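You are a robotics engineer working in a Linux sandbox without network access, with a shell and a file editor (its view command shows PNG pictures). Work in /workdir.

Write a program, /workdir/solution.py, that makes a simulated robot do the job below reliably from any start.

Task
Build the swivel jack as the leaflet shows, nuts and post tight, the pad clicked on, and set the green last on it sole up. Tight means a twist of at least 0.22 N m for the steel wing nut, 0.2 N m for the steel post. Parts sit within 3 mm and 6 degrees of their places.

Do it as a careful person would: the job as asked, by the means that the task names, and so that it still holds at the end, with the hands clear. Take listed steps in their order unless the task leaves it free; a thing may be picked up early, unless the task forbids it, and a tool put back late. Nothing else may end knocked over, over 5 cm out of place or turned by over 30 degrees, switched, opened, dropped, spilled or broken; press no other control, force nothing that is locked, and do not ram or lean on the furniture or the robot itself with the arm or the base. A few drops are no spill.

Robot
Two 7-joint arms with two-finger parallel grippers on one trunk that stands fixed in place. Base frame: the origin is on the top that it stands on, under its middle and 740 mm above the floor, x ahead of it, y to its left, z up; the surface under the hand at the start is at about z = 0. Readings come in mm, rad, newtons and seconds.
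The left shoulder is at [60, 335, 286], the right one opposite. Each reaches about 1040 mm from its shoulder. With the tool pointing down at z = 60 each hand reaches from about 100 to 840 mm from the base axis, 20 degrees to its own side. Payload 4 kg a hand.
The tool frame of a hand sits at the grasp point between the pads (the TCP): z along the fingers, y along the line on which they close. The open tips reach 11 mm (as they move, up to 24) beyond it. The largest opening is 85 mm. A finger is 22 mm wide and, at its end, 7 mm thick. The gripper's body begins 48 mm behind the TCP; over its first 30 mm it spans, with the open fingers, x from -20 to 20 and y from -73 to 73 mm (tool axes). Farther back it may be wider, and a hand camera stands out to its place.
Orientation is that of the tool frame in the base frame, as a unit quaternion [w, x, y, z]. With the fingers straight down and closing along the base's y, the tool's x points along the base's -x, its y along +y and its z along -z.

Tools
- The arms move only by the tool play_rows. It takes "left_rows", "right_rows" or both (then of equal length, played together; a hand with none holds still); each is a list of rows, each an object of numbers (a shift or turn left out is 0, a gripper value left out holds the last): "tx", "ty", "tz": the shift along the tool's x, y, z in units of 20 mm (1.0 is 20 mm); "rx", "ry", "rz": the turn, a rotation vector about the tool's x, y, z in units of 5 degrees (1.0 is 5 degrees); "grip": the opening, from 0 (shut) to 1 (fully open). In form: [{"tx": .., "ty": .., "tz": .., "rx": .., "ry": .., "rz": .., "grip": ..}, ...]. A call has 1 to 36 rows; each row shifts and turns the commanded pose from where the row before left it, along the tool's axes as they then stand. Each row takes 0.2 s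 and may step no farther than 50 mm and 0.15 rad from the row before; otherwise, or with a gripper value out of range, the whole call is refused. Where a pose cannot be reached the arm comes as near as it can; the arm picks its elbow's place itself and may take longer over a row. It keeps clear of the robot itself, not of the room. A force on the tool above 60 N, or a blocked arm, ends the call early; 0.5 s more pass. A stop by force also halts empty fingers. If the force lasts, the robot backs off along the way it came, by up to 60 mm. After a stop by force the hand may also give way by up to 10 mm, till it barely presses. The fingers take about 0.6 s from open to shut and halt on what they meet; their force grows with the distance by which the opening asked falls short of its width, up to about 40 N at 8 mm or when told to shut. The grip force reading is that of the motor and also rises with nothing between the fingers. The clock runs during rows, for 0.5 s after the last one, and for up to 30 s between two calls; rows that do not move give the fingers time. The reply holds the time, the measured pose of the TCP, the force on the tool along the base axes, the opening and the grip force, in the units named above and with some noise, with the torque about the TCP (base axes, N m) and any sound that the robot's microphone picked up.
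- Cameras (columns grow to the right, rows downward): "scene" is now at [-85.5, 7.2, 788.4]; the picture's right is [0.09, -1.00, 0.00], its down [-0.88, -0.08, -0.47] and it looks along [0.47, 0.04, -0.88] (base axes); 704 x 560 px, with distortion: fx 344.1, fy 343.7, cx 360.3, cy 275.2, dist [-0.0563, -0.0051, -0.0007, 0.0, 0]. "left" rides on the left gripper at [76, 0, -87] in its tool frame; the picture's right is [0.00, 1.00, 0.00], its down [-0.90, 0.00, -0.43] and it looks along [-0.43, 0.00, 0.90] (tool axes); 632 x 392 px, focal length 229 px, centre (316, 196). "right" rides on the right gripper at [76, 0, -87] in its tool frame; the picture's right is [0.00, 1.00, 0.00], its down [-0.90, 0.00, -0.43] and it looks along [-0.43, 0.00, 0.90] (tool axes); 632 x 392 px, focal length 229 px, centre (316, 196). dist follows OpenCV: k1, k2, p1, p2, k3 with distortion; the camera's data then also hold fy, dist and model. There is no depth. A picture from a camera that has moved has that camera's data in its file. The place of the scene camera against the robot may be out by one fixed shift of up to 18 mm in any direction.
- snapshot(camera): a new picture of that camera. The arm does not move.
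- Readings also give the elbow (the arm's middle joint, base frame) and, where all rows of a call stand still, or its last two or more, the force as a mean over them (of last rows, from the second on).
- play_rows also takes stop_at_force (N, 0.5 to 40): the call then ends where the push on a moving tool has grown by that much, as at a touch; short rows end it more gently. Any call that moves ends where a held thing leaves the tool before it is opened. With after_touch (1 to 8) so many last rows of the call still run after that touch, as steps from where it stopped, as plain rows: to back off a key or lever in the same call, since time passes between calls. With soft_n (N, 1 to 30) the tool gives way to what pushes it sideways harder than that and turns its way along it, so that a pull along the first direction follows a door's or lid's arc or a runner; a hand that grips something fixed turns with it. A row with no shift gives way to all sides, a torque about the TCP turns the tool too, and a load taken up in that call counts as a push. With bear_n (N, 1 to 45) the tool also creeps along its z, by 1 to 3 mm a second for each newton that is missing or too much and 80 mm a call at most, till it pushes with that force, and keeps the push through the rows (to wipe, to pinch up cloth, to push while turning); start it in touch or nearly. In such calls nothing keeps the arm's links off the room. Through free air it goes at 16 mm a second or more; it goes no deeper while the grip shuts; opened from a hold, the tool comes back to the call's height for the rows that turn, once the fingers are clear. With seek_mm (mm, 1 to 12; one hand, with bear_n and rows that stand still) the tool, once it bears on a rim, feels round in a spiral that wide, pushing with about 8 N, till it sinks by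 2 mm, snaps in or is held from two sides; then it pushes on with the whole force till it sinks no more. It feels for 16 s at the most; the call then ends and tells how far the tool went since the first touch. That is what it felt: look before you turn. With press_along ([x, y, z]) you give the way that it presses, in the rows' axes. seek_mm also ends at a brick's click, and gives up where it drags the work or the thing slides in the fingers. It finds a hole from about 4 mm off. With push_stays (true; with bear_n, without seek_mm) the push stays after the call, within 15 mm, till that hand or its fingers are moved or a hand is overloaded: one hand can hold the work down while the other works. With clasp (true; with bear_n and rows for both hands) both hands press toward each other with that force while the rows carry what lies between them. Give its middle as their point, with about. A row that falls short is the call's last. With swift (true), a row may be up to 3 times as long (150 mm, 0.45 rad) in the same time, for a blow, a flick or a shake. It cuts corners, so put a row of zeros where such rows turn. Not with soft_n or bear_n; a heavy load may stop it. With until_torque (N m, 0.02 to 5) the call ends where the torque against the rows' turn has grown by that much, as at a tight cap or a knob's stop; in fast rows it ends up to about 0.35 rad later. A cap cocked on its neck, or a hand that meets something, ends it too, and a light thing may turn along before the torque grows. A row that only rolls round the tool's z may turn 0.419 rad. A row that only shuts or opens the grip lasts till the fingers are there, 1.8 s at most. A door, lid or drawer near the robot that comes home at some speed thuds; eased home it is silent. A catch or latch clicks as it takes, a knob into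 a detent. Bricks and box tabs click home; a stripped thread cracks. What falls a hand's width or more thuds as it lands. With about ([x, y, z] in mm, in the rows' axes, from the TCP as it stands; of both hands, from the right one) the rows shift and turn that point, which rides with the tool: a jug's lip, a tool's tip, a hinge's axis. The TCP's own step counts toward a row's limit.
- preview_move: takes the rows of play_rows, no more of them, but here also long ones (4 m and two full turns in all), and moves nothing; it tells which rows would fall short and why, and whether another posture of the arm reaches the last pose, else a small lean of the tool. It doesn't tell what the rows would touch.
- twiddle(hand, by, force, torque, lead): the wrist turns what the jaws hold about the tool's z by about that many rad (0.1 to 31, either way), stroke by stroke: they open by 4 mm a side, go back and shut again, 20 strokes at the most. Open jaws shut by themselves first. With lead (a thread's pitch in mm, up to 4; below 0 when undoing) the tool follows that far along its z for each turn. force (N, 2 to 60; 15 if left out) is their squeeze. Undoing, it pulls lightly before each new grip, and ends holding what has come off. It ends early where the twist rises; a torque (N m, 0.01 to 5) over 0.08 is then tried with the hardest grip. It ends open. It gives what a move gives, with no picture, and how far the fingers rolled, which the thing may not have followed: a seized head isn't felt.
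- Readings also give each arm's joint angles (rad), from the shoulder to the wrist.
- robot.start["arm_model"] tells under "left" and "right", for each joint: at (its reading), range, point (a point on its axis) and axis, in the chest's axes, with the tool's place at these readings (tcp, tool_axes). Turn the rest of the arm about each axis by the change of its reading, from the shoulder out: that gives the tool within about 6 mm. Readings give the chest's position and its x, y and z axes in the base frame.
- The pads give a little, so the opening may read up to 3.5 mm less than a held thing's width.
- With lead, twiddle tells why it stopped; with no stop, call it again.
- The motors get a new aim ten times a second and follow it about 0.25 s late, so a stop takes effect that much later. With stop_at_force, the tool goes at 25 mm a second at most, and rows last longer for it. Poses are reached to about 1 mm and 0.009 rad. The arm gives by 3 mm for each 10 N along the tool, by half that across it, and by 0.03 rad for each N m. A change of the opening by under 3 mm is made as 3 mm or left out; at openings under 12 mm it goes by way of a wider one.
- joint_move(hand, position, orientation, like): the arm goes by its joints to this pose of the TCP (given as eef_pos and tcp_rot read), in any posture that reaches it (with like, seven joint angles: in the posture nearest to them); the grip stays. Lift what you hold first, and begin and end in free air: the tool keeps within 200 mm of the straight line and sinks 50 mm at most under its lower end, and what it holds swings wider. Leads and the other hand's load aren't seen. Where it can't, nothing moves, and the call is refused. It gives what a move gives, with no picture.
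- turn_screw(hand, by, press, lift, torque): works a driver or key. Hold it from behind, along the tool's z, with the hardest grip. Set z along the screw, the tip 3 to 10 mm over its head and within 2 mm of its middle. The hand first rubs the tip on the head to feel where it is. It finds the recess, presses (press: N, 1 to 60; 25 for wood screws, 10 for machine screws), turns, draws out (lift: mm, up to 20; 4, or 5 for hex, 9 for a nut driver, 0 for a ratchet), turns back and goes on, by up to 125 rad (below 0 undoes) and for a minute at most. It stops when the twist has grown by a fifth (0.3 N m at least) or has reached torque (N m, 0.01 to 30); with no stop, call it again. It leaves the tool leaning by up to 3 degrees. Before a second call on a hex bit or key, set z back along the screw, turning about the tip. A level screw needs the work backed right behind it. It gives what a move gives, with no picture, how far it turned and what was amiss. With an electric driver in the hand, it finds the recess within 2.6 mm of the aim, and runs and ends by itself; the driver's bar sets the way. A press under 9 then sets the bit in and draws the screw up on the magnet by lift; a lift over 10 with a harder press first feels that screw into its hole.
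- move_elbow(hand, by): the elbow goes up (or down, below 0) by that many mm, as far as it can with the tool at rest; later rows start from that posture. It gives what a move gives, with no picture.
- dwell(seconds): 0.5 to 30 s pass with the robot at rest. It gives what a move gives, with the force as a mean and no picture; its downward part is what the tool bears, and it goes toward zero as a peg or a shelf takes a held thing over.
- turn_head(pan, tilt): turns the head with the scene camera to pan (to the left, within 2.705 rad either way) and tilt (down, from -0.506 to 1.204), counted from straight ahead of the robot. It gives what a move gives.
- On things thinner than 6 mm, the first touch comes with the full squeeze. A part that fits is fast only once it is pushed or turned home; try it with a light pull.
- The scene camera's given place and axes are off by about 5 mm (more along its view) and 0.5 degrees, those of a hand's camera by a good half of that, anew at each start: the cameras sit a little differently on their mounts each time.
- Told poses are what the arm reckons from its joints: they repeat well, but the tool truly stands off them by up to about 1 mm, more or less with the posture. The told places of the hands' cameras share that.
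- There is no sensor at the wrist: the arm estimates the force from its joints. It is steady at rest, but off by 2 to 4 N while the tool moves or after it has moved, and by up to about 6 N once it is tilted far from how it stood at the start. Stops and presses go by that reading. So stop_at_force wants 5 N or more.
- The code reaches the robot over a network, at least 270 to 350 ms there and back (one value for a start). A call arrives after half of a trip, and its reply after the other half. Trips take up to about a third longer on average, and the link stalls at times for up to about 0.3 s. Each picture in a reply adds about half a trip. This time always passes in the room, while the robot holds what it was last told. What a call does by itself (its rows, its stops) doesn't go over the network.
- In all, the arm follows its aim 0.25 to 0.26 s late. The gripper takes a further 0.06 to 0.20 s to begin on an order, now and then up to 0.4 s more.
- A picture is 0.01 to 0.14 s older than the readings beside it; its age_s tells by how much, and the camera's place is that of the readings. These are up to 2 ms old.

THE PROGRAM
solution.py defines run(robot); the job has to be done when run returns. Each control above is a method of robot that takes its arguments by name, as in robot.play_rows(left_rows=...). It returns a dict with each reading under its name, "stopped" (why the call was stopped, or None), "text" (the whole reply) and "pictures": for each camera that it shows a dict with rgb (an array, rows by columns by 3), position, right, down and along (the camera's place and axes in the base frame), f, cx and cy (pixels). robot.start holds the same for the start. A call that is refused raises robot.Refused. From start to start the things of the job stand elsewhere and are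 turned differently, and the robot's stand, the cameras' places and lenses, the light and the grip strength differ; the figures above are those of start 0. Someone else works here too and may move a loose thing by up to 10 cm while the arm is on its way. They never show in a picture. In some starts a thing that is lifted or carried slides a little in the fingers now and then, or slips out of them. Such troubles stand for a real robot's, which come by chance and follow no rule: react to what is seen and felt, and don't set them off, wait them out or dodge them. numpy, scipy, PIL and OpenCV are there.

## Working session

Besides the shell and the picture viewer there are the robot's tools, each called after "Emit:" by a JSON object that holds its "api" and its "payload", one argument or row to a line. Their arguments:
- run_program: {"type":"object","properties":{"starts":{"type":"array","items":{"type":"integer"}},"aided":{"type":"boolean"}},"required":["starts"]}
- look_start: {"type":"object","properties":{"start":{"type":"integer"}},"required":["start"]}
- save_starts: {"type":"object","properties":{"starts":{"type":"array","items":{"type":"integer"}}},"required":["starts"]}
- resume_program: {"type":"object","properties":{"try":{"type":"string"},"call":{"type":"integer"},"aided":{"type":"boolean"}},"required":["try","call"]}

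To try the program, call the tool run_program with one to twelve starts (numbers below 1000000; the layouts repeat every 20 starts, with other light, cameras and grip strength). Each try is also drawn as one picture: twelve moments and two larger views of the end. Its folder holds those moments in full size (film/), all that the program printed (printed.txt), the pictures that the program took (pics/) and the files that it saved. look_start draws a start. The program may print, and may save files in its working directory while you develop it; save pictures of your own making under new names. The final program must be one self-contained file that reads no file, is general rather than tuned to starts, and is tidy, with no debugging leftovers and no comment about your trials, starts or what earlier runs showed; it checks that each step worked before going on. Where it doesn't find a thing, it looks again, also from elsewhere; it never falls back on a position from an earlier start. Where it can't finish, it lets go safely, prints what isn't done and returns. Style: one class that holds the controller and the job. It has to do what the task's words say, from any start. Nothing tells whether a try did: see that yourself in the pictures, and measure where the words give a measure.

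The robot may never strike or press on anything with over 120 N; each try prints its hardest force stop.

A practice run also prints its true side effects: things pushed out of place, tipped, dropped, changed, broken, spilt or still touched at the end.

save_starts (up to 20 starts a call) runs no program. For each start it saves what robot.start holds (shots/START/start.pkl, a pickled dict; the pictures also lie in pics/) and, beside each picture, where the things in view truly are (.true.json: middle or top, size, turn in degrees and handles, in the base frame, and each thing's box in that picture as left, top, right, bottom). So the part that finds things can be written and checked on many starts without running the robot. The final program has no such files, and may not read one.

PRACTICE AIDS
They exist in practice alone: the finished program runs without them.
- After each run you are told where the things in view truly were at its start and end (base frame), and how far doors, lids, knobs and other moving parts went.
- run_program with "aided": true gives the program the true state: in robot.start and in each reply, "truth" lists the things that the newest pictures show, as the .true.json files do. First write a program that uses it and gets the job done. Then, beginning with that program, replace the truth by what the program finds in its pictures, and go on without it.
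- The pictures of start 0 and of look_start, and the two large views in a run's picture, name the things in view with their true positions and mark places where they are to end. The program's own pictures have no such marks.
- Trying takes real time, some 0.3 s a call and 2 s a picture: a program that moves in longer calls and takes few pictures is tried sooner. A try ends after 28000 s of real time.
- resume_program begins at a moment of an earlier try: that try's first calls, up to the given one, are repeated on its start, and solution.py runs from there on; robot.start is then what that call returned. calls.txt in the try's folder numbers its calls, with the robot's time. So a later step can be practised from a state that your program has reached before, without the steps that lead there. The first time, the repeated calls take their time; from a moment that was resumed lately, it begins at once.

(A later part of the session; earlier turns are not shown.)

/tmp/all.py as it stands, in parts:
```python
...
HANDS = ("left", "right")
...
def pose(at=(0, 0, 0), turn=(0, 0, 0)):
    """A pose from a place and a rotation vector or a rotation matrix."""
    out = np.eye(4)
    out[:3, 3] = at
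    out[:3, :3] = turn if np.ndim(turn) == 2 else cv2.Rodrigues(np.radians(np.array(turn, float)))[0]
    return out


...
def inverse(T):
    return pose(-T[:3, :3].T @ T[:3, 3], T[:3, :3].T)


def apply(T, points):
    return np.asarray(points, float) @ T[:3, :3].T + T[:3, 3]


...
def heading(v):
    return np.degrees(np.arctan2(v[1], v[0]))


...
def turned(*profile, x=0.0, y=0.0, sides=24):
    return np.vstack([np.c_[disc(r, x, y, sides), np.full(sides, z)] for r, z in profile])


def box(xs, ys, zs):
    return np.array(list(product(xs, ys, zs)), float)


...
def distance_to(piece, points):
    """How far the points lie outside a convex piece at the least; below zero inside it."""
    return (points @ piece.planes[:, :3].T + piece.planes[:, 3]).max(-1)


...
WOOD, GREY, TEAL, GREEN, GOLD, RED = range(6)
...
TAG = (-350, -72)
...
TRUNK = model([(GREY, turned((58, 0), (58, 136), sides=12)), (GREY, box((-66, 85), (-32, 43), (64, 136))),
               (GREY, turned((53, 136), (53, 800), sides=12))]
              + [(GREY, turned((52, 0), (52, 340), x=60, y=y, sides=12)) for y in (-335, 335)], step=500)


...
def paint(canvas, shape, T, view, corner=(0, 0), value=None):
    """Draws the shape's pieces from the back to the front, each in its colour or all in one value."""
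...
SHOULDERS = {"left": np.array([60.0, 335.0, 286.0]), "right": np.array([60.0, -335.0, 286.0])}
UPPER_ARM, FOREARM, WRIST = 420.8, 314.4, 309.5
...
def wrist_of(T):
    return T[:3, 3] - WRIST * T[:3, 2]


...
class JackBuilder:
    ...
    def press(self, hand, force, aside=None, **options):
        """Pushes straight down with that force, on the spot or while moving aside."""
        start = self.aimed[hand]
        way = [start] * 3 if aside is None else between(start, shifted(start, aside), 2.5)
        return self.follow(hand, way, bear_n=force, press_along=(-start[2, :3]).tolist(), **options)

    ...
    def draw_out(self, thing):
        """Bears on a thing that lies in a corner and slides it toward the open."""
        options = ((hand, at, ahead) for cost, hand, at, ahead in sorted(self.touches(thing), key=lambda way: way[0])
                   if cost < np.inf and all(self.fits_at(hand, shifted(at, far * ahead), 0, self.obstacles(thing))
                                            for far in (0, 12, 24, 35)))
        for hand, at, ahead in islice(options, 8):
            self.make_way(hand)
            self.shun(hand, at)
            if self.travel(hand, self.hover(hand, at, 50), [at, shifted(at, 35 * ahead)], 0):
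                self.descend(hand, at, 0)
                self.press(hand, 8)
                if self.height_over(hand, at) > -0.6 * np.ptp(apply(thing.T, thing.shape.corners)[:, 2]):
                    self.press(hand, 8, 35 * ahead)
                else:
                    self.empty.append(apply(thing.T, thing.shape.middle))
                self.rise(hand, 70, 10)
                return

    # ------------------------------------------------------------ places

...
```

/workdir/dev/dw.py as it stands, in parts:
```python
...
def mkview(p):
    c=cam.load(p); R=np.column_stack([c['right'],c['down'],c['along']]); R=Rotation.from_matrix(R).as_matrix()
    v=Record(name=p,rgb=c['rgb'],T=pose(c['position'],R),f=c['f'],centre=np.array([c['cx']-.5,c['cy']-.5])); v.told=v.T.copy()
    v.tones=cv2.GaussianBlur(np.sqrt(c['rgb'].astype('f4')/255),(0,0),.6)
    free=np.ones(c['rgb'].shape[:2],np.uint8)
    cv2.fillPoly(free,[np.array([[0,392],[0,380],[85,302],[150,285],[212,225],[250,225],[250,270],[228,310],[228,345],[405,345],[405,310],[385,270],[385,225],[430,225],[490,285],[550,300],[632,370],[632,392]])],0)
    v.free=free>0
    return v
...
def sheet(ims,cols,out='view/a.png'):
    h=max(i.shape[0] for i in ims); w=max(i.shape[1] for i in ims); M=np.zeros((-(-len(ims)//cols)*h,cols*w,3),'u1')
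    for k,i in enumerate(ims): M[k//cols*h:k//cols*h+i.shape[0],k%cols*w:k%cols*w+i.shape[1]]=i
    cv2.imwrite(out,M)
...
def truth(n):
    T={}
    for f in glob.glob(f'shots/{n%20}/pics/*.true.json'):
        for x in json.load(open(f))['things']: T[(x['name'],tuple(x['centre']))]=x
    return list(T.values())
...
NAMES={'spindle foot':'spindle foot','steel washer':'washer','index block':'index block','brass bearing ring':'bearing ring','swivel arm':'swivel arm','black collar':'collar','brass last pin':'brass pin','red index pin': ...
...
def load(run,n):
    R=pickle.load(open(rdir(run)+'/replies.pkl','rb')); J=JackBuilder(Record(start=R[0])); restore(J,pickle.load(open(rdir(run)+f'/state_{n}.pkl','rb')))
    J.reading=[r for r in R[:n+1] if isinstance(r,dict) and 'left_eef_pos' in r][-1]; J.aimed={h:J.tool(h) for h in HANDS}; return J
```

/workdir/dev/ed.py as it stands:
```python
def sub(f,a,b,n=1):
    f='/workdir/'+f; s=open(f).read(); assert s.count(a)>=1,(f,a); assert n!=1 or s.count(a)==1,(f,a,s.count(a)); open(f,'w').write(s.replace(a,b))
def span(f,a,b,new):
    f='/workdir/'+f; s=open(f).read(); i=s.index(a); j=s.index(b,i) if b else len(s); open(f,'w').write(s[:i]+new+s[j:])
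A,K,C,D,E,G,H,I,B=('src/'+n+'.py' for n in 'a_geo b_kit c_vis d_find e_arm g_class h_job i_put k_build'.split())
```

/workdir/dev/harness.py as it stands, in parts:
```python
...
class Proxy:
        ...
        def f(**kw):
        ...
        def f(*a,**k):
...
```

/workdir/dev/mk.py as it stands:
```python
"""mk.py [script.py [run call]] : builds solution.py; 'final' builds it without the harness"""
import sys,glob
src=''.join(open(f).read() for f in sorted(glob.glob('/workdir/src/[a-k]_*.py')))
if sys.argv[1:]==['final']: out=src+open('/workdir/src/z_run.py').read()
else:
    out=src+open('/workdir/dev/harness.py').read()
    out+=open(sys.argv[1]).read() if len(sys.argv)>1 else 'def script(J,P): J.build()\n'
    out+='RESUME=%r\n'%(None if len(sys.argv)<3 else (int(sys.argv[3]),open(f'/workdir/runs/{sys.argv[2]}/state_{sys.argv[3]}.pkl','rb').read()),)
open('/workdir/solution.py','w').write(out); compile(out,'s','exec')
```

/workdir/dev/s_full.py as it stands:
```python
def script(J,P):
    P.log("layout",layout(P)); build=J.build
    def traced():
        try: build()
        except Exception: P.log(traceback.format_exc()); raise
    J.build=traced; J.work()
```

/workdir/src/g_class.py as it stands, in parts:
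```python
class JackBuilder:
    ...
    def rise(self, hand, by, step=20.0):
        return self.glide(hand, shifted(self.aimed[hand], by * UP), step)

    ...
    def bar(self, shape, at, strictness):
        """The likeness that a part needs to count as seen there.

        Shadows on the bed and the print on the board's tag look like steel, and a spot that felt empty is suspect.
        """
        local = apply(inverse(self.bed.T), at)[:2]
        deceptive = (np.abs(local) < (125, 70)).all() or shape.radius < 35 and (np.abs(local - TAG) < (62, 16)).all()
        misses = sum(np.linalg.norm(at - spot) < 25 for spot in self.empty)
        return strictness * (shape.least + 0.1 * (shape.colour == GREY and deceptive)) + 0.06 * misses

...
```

```bash
cd /workdir && cat src/e_arm.py
```

```text
# ---------------------------------------------------------------- the arms and hands

SHOULDERS = {"left": np.array([60.0, 335.0, 286.0]), "right": np.array([60.0, -335.0, 286.0])}
UPPER_ARM, FOREARM, WRIST = 420.8, 314.4, 309.5
JOINT_RANGE = np.array([[-3.05, -2.19, -3.05, 0.04, -3.05, -2.04, -3.05], [3.05, 2.19, 3.05, 2.53, 3.05, 2.04, 3.05]])
CAMERA = np.array([76.0, 0.0, -87.0])
FULLY_OPEN = 85.0
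GIVE = 0.3  # mm per newton along the tool
LEANS = [0] + [side * lean for lean in (12, 24, 36, 43, 50, 66, 78, 90, 102, 114, 126) for side in (1, -1)]
FROM_ABOVE, FROM_BEFORE, FROM_BEHIND = (-20, 0, -35, 15), (-55, -45), (25, 15)  # the hand's leans for a view


def partner(hand):
    return "right" if hand == "left" else "left"


def finger_tip(width):
    """How far the tips reach beyond the TCP at this opening."""
    return np.sqrt(57.15 ** 2 - (width / 2 - 5.8) ** 2) - 32.8


@lru_cache(maxsize=None)
def hand_model(width):
    half, tip, knuckle = width / 2, finger_tip(width), 65 + width / 8.5
    finger = [(half, tip), (half + 7, tip), (half + 13, tip - 30), (half, tip - 38)]
    links = [(half + 3, tip - 38), (half + 16, tip - 28), (half + 35, tip - 40), (knuckle, -57), (knuckle, -85),
             (12, -85), (12, -60)]
    pieces = [[(x, side * y, z) for y, z in outline for x in (-thick, thick)]
              for outline, thick in ((finger, 11), (links, 20)) for side in (-1, 1)]
    pieces += [np.vstack([box((-20, 20), (-42, 42), (-47,)), turned((42, -66), (42, -160), sides=12)]),
               turned((50, -160), (50, -360), sides=12), box((44, 102), (-19, 19), (-130, -72)),
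               box((-60, -30), (-28, 28), (-118, -68)), box((30, 85), (-49, 49), (-162, -124))]
    shape = model([(GREY, piece) for piece in pieces], step=9)
    shape.in_view = Record(solids=shape.solids[:5], corners=shape.corners)
    return shape


def hand_shape(width):
    return hand_model(int(np.clip(round(width), 0, FULLY_OPEN)))


def wrist_of(T):
    return T[:3, 3] - WRIST * T[:3, 2]


def euler_pairs(M):
    """Both z-y-z angle triples of each rotation."""
    a, c = np.arctan2(M[:, 1, 2], M[:, 0, 2]), np.arctan2(M[:, 2, 1], -M[:, 2, 0])
    b = np.arccos(np.clip(M[:, 2, 2], -1, 1))
    both = np.stack([np.c_[a, b, c], np.c_[a + np.pi, -b, c + np.pi]], 1)
    return (both + np.pi) % (2 * np.pi) - np.pi


def postures(hand, T):
    """Joint angles that put the tool at T, each with a strain that grows toward limits and a low elbow."""
    span = wrist_of(T) - SHOULDERS[hand]
    length = np.linalg.norm(span)
    if not 252 < length < UPPER_ARM + FOREARM - 12:
        return np.zeros((1, 7)), np.array([np.inf])
    way, swivel = span / length, np.radians(np.arange(-60.0, 61, 15))[:, None]
    along = (UPPER_ARM ** 2 - FOREARM ** 2 + length ** 2) / (2 * length)
    high = unit(UP - way * way[2])
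    out = np.cos(swivel) * high + np.sin(swivel) * np.cross(way, high)
    elbow = way * along + np.sqrt(UPPER_ARM ** 2 - along ** 2) * out
    upper, fore, hinge = elbow / UPPER_ARM, (span - elbow) / FOREARM, np.cross(out, way)
    first, second = (np.stack([np.cross(hinge, link), hinge, link], -1) for link in (upper, fore))
    joints = np.zeros((len(swivel), 2, 2, 7))
    joints[..., :3] = euler_pairs(first)[:, :, None]
    joints[..., 3] = np.arccos(upper[0] @ fore[0])
    joints[..., 4:] = euler_pairs(second.transpose(0, 2, 1) @ (T[:3, :3] * (-1, -1, 1)))[:, None]
    side = 1 if hand == "left" else -1
    joints = joints.reshape(-1, 7) * (-side, 1, side, 1, side, 1, side)
    room = np.minimum(joints - JOINT_RANGE[0], JOINT_RANGE[1] - joints)
    strain = (10 * np.maximum(0, 0.5 - room - 0.25 * np.eye(7)[3]) ** 2).sum(1) + np.repeat(swivel ** 2, 4)
    strain += 2 * np.maximum(0, np.abs(joints[:, [2, 4]]) - 1.4).sum(1) + max(0, length - 620) / 70
    return joints, np.where(room.min(1) > 0.03, strain, np.inf)


def strain_at(hand, *poses):
    return max(postures(hand, T)[1].min() for T in poses)


def wrapped(angle):
    return (angle + 180) % 360 - 180


def yaw_between(A, B):
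    """The turn about the vertical that brings A nearest to B."""
    R = B[:3, :3] @ A[:3, :3].T
    return np.degrees(np.arctan2(R[1, 0] - R[0, 1], R[0, 0] + R[1, 1]))


def bearing(hand, T):
    return heading(wrist_of(T) - SHOULDERS[hand])


def winding(hand, T):
    """About how far the wrist is rolled from the middle of its range, where the camera faces outward."""
    return wrapped(yaw_between(pointing_down(180), T) - bearing(hand, T))


def overwound(hand, T):
    return max(0, abs(winding(hand, T)) - 140) / 15


def between(A, B, step=45.0, turn_step=8.0, yaw=None, count=None):
    """Poses from A (left out) to B on a straight line, turning by `yaw` about the vertical on the way."""
    yaw = yaw_between(A, B) if yaw is None else yaw
    rest, shift = turn_between(spin(yaw) @ A, B), B[:3, 3] - A[:3, 3]
    count = count or max(1, np.ceil(max(np.linalg.norm(shift) / step, (abs(yaw) + np.linalg.norm(rest)) / turn_step)))
    return [pose(A[:3, 3] + t * shift, (spin(t * yaw) @ A @ pose(turn=t * rest))[:3, :3])
            for t in np.arange(1, count + 1) / count]


def unwound(hand, A, B):
    """The turn about the vertical from A to B that keeps the wrist within its range."""
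    short = yaw_between(A, B)
    roll = winding(hand, B) - winding(hand, A) + wrapped(bearing(hand, B) - bearing(hand, A))
    return short + 360 * round((roll - short) / 360)


def upright(T):
    return twisted(T, 0, tip_over(T[:3, 2], -UP), T[:3, 3])


def finger_under(T):
    """Whether the tool leans so that one finger is under what it holds."""
    return abs(T[2, 1]) > 0.6


def drawn_up(T, by):
    """The tool moved up by that much, at first in the plane of its fingers so that they slip off what they flank."""
    return shifted(T, min(by, 45) * unit(UP - T[2, 1] * T[:3, 1]) + max(0, by - 45) * UP)


def course(hand, start, goal, height=0.0, detour=0.0, pace=(45.0, 8.0), erect=True):
    """A way up to the height, across and down again. Far moves are best made erect, so that the wrist can't flip."""
    high = [shifted(T, max(0, height - T[2, 3]) * UP) for T in (start, goal)]
    far, turn = gap(start, goal)
    level = [upright(T) if erect and slant_of(T) > 25 and (far > 150 or turn > 30) else T for T in high]
    outward = unit((start[:3, 3] + goal[:3, 3] - 2 * SHOULDERS[hand]) * (1, 1, 0) + (150, 0, 0))
    middle = [shifted(between(*level, yaw=unwound(hand, *level), count=2)[0], detour * outward)] * (detour > 0)
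    corners, way = [start, high[0], level[0], *middle, level[1], high[1], goal], [start]
    for A, B in zip(corners, corners[1:]):
        if max(gap(A, B)) > 0.01:
            way += between(A, B, *pace, unwound(hand, A, B))
    return way


def rolled(T, angle, step=23.0):
    """Poses that roll the tool about its own z, clockwise as seen from behind."""
    count = np.ceil(abs(angle) / step)
    return [T @ spin(angle * i / count) for i in np.arange(1, count + 1)]


def part_way(A, B, share):
    return A @ pose(share * (inverse(A) @ B)[:3, 3], share * turn_between(A, B))


def rows_through(poses):
    """The rows of play_rows that lead from the first pose through the others."""
    steps = [np.r_[(inverse(A) @ B)[:3, 3] / 20, turn_between(A, B) / 5] for A, B in zip(poses, poses[1:])]
    return [dict(zip(("tx", "ty", "tz", "rx", "ry", "rz"), step.round(5).tolist())) for step in steps]


def parked(hand, reach=410, height=290, lean=0, aside=48):
    outward = spin(aside if hand == "left" else -aside)
    return shifted(outward @ pose((reach, 0, height)) @ pointing_down(180, lean), SHOULDERS[hand] * (1, 1, 0))


def viewing(point, yaw, lean, distance):
    """The tool's pose from which its camera sees the point well clear of the fingers."""
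    T = pointing_down(yaw, lean)
    return shifted(T, point - apply(T, CAMERA + distance * unit(np.array([-0.25, 0.0, 1.0]))))
```

```bash
cd /workdir && cat > /tmp/slit.py <<'E'
exec(open('/workdir/dev/dw.py').read())
for d in sorted(glob.glob('runs/04*/replies.pkl')+glob.glob('runs/038*/replies.pkl')):
    R=pickle.load(open(d,'rb')); out=[]; last=R[0]; far=0; near=999
    for i,r in enumerate(R):
        if isinstance(r,dict) and 'left_eef_pos' in r:
            for h in HANDS:
                rows=r.get('kw',{}).get(h+'_rows')
                if rows:
                    T=pose(last[h+'_eef_pos'],Rotation.from_quat(np.roll(last[h+'_tcp_rot'],-1)).as_matrix())
                    for w in rows:
                        T=T@pose([20*w[k] for k in('tx','ty','tz')],[5*w[k] for k in('rx','ry','rz')])
                        s=wrist_of(T)-SHOULDERS[h]; far=max(far,abs(heading(s))); near=min(near,np.hypot(*s[:2]))
                        if s[0]<45 and abs(s[1])<45: out.append(i)
            last=r
    print(d[5:17],round(far),round(near),sorted(set(out))[:8])
E
python3 /tmp/slit.py
cat > /tmp/ph.py <<'E'
exec(open('/workdir/dev/dw.py').read())
import cam
fs=sorted(glob.glob('runs/043_start161/pics/*.png'),key=lambda f:int(f.split('/')[-1].split('_')[0]))
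print(len(fs),fs[:3],fs[128:134])
sheet([cv2.imread(f) for f in fs[129:133]],2)
E
python3 /tmp/ph.py
```

```text
038_start120 120 47 [17]
038_start121 97 178 []
038_start122 114 170 []
038_start123 112 172 []
038_start124 96 167 []
038_start125 110 168 []
038_start126 108 94 []
038_start127 107 154 []
038_start129 93 156 []
038_start132 113 181 []
038_start137 89 185 []
038_start138 87 182 []
040_start60/ 115 57 []
040_start61/ 108 154 []
040_start66/ 113 159 []
040_start67/ 109 154 []
042_start150 80 174 []
042_start151 90 177 []
042_start152 106 182 []
042_start153 90 182 []
042_start154 96 169 []
042_start155 112 179 []
042_start156 129 23 [655, 664]
042_start157 103 185 []
042_start158 91 183 []
042_start159 97 166 []
043_start160 127 32 [543, 1570]
043_start161 178 20 [463, 468, 481, 491, 496, 499, 505, 520]
043_start163 109 157 []
043_start164 96 159 []
273 ['runs/043_start161/pics/000_scene.png', 'runs/043_start161/pics/000_left.png', 'runs/043_start161/pics/000_right.png'] ['runs/043_start161/pics/670_right.png', 'runs/043_start161/pics/675_right.png', 'runs/043_start161/pics/679_right.png', 'runs/043_start161/pics/687_right.png', 'runs/043_start161/pics/694_right.png', 'runs/043_start161/pics/841_right.png']
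```

View /workdir/view/a.png

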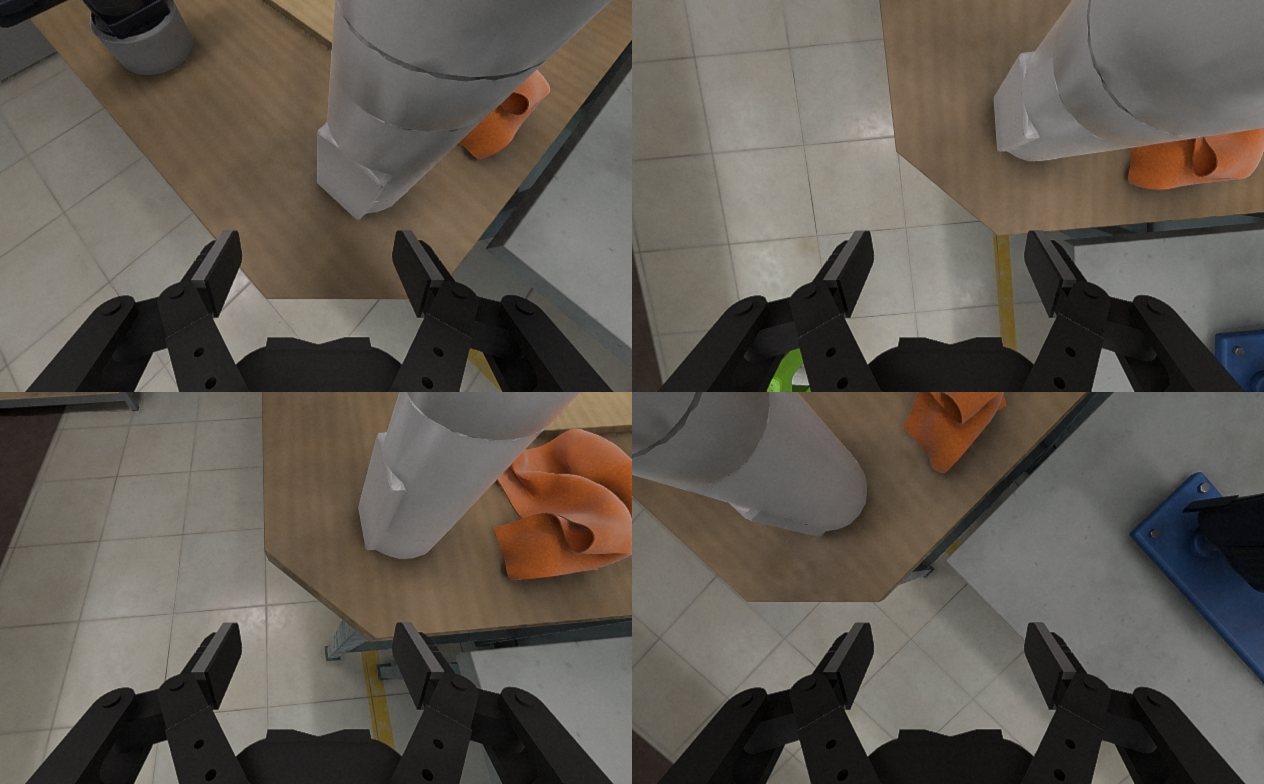

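```bash
cd /workdir && cat > /tmp/e1.py <<'E'
exec(open('/workdir/dev/ed.py').read())
sub(E,'''    """Joint angles that put the tool at T, each with a strain that grows toward limits and a low elbow."""
    span = wrist_of(T) - SHOULDERS[hand]
    length = np.linalg.norm(span)
    if not 252 < length < UPPER_ARM + FOREARM - 12:
''','''    """Joint angles that put the tool at T, each with a strain that grows toward limits and a low elbow.

    The wrist may not pass over or behind its shoulder, for a way round the shoulder would wind the arm up for good.
    """
    span = wrist_of(T) - SHOULDERS[hand]
    length = np.linalg.norm(span)
    if not 252 < length < UPPER_ARM + FOREARM - 12 or span[0] < 30 and abs(span[1]) < 40:
''')
sub(G,'''        Shadows on the bed and the print on the board's tag look like steel, and a spot that felt empty is suspect.
        """
        local = apply(inverse(self.bed.T), at)[:2]
        deceptive = (np.abs(local) < (125, 70)).all() or shape.radius < 35 and (np.abs(local - TAG) < (62, 16)).all()
''','''        Shadows on the bed, the print on the board's tag and the robot's own feet look like steel.
        A spot where the fingers got nothing is suspect.
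        """
        local = apply(inverse(self.bed.T), at)[:2]
        deceptive = ((np.abs(local) < (125, 70)).all() or shape.radius < 35 and (np.abs(local - TAG) < (62, 16)).all()
                     or min(distance_to(piece, at) for piece in TRUNK.solids) < 15)
''')
sub(I,'''                    self.press(hand, 8, 35 * ahead)
                else:
                    self.empty.append(apply(thing.T, thing.shape.middle))
                self.rise(hand, 70, 10)
                return
''','''                    self.press(hand, 8, 35 * ahead)
                    felt = True
                self.rise(hand, 70, 10)
                break
        if not felt:
            self.empty.append(apply(thing.T, thing.shape.middle))
''')
sub(I,'''                                            for far in (0, 12, 24, 35)))
''','''                                            for far in (0, 12, 24, 35)))
        felt = False
''')
sub(K,'''              + [(GREY, turned((52, 0), (52, 340), x=60, y=y, sides=12)) for y in (-335, 335)], step=500)''',
'''              + [(GREY, turned((52, 0), (52, 340), x=60, y=y, sides=12)) for y in (-335, 335)]
              + [(GREY, box((-15, 60), (y - 38, y + 38), (0, 75))) for y in (-335, 335)], step=500)''')
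E
python3 /tmp/e1.py
cat > /tmp/ph.py <<'E'
exec(open('/workdir/dev/dw.py').read())
ims=[]
for n in (675,679):
    v=mkview(f'runs/043_start161/pics/{n}_right'); im=v.rgb[:,:,::-1].copy(); m=np.zeros(im.shape[:2],'u1')
    paint(m,TRUNK,np.eye(4),v,value=1); im[cv2.morphologyEx(m,cv2.MORPH_GRADIENT,np.ones((2,2),'u1'))>0]=(255,0,255); ims.append(im)
sheet(ims,2)
for n in range(20):
    for t in truth(n):
        if t['name'] in NAMES:
            d=min(distance_to(p,np.array(t['centre'],float)) for p in TRUNK.solids)
            if d<60: print(n,t['name'],t['centre'],round(float(d)))
E
python3 /tmp/ph.py
```

```text
1 yellow spacer [20.0, 110.0, 5.0] 54
3 yellow spacer [112.0, 39.0, 5.0] 59
5 steel wing nut [132.0, 22.0, 9.0] 55
5 steel post [117.0, 73.0, 14.0] 50
6 yellow spacer [107.0, 37.0, 5.0] 56
8 steel wing nut [123.0, -11.0, 9.0] 55
10 yellow spacer [112.0, 64.0, 5.0] 59
14 steel wing nut [127.0, 77.0, 9.0] 55
16 yellow spacer [41.0, -96.0, 5.0] 46
17 yellow spacer [125.0, -38.0, 5.0] 59
19 steel wing nut [130.0, -6.0, 9.0] 55
```

View /workdir/view/a.png

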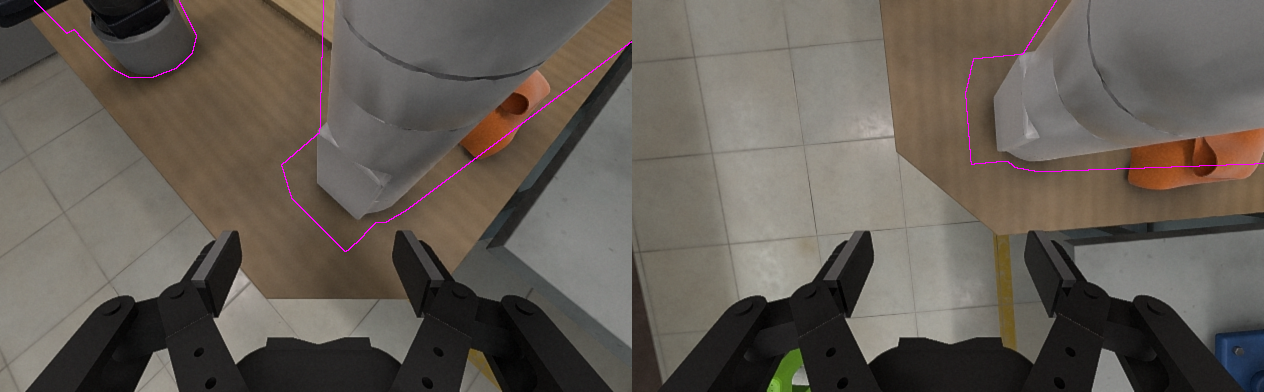

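```bash
cd /workdir && cat > /tmp/e1.py <<'E'
exec(open('/workdir/dev/ed.py').read())
sub(K,'''for y in (-335, 335)]
              + [(GREY, box((-15, 60), (y - 38, y + 38), (0, 75))) for y in (-335, 335)], step=500)''','''for y in (-335, 335)], step=500)''')
E
python3 /tmp/e1.py; awk 'length>120' src/*.py; python3 dev/mk.py dev/s_full.py; timeout 550 python3 dev/fake.py /workdir/states/state_1.pkl 1 | tail -8
```

```text
end 490 cpu 36.461837953
layout 1
missing ['brass pin']
adding brass pin
The jack is built and the last sits on it.
The pad was pressed down, but not heard to click.
```

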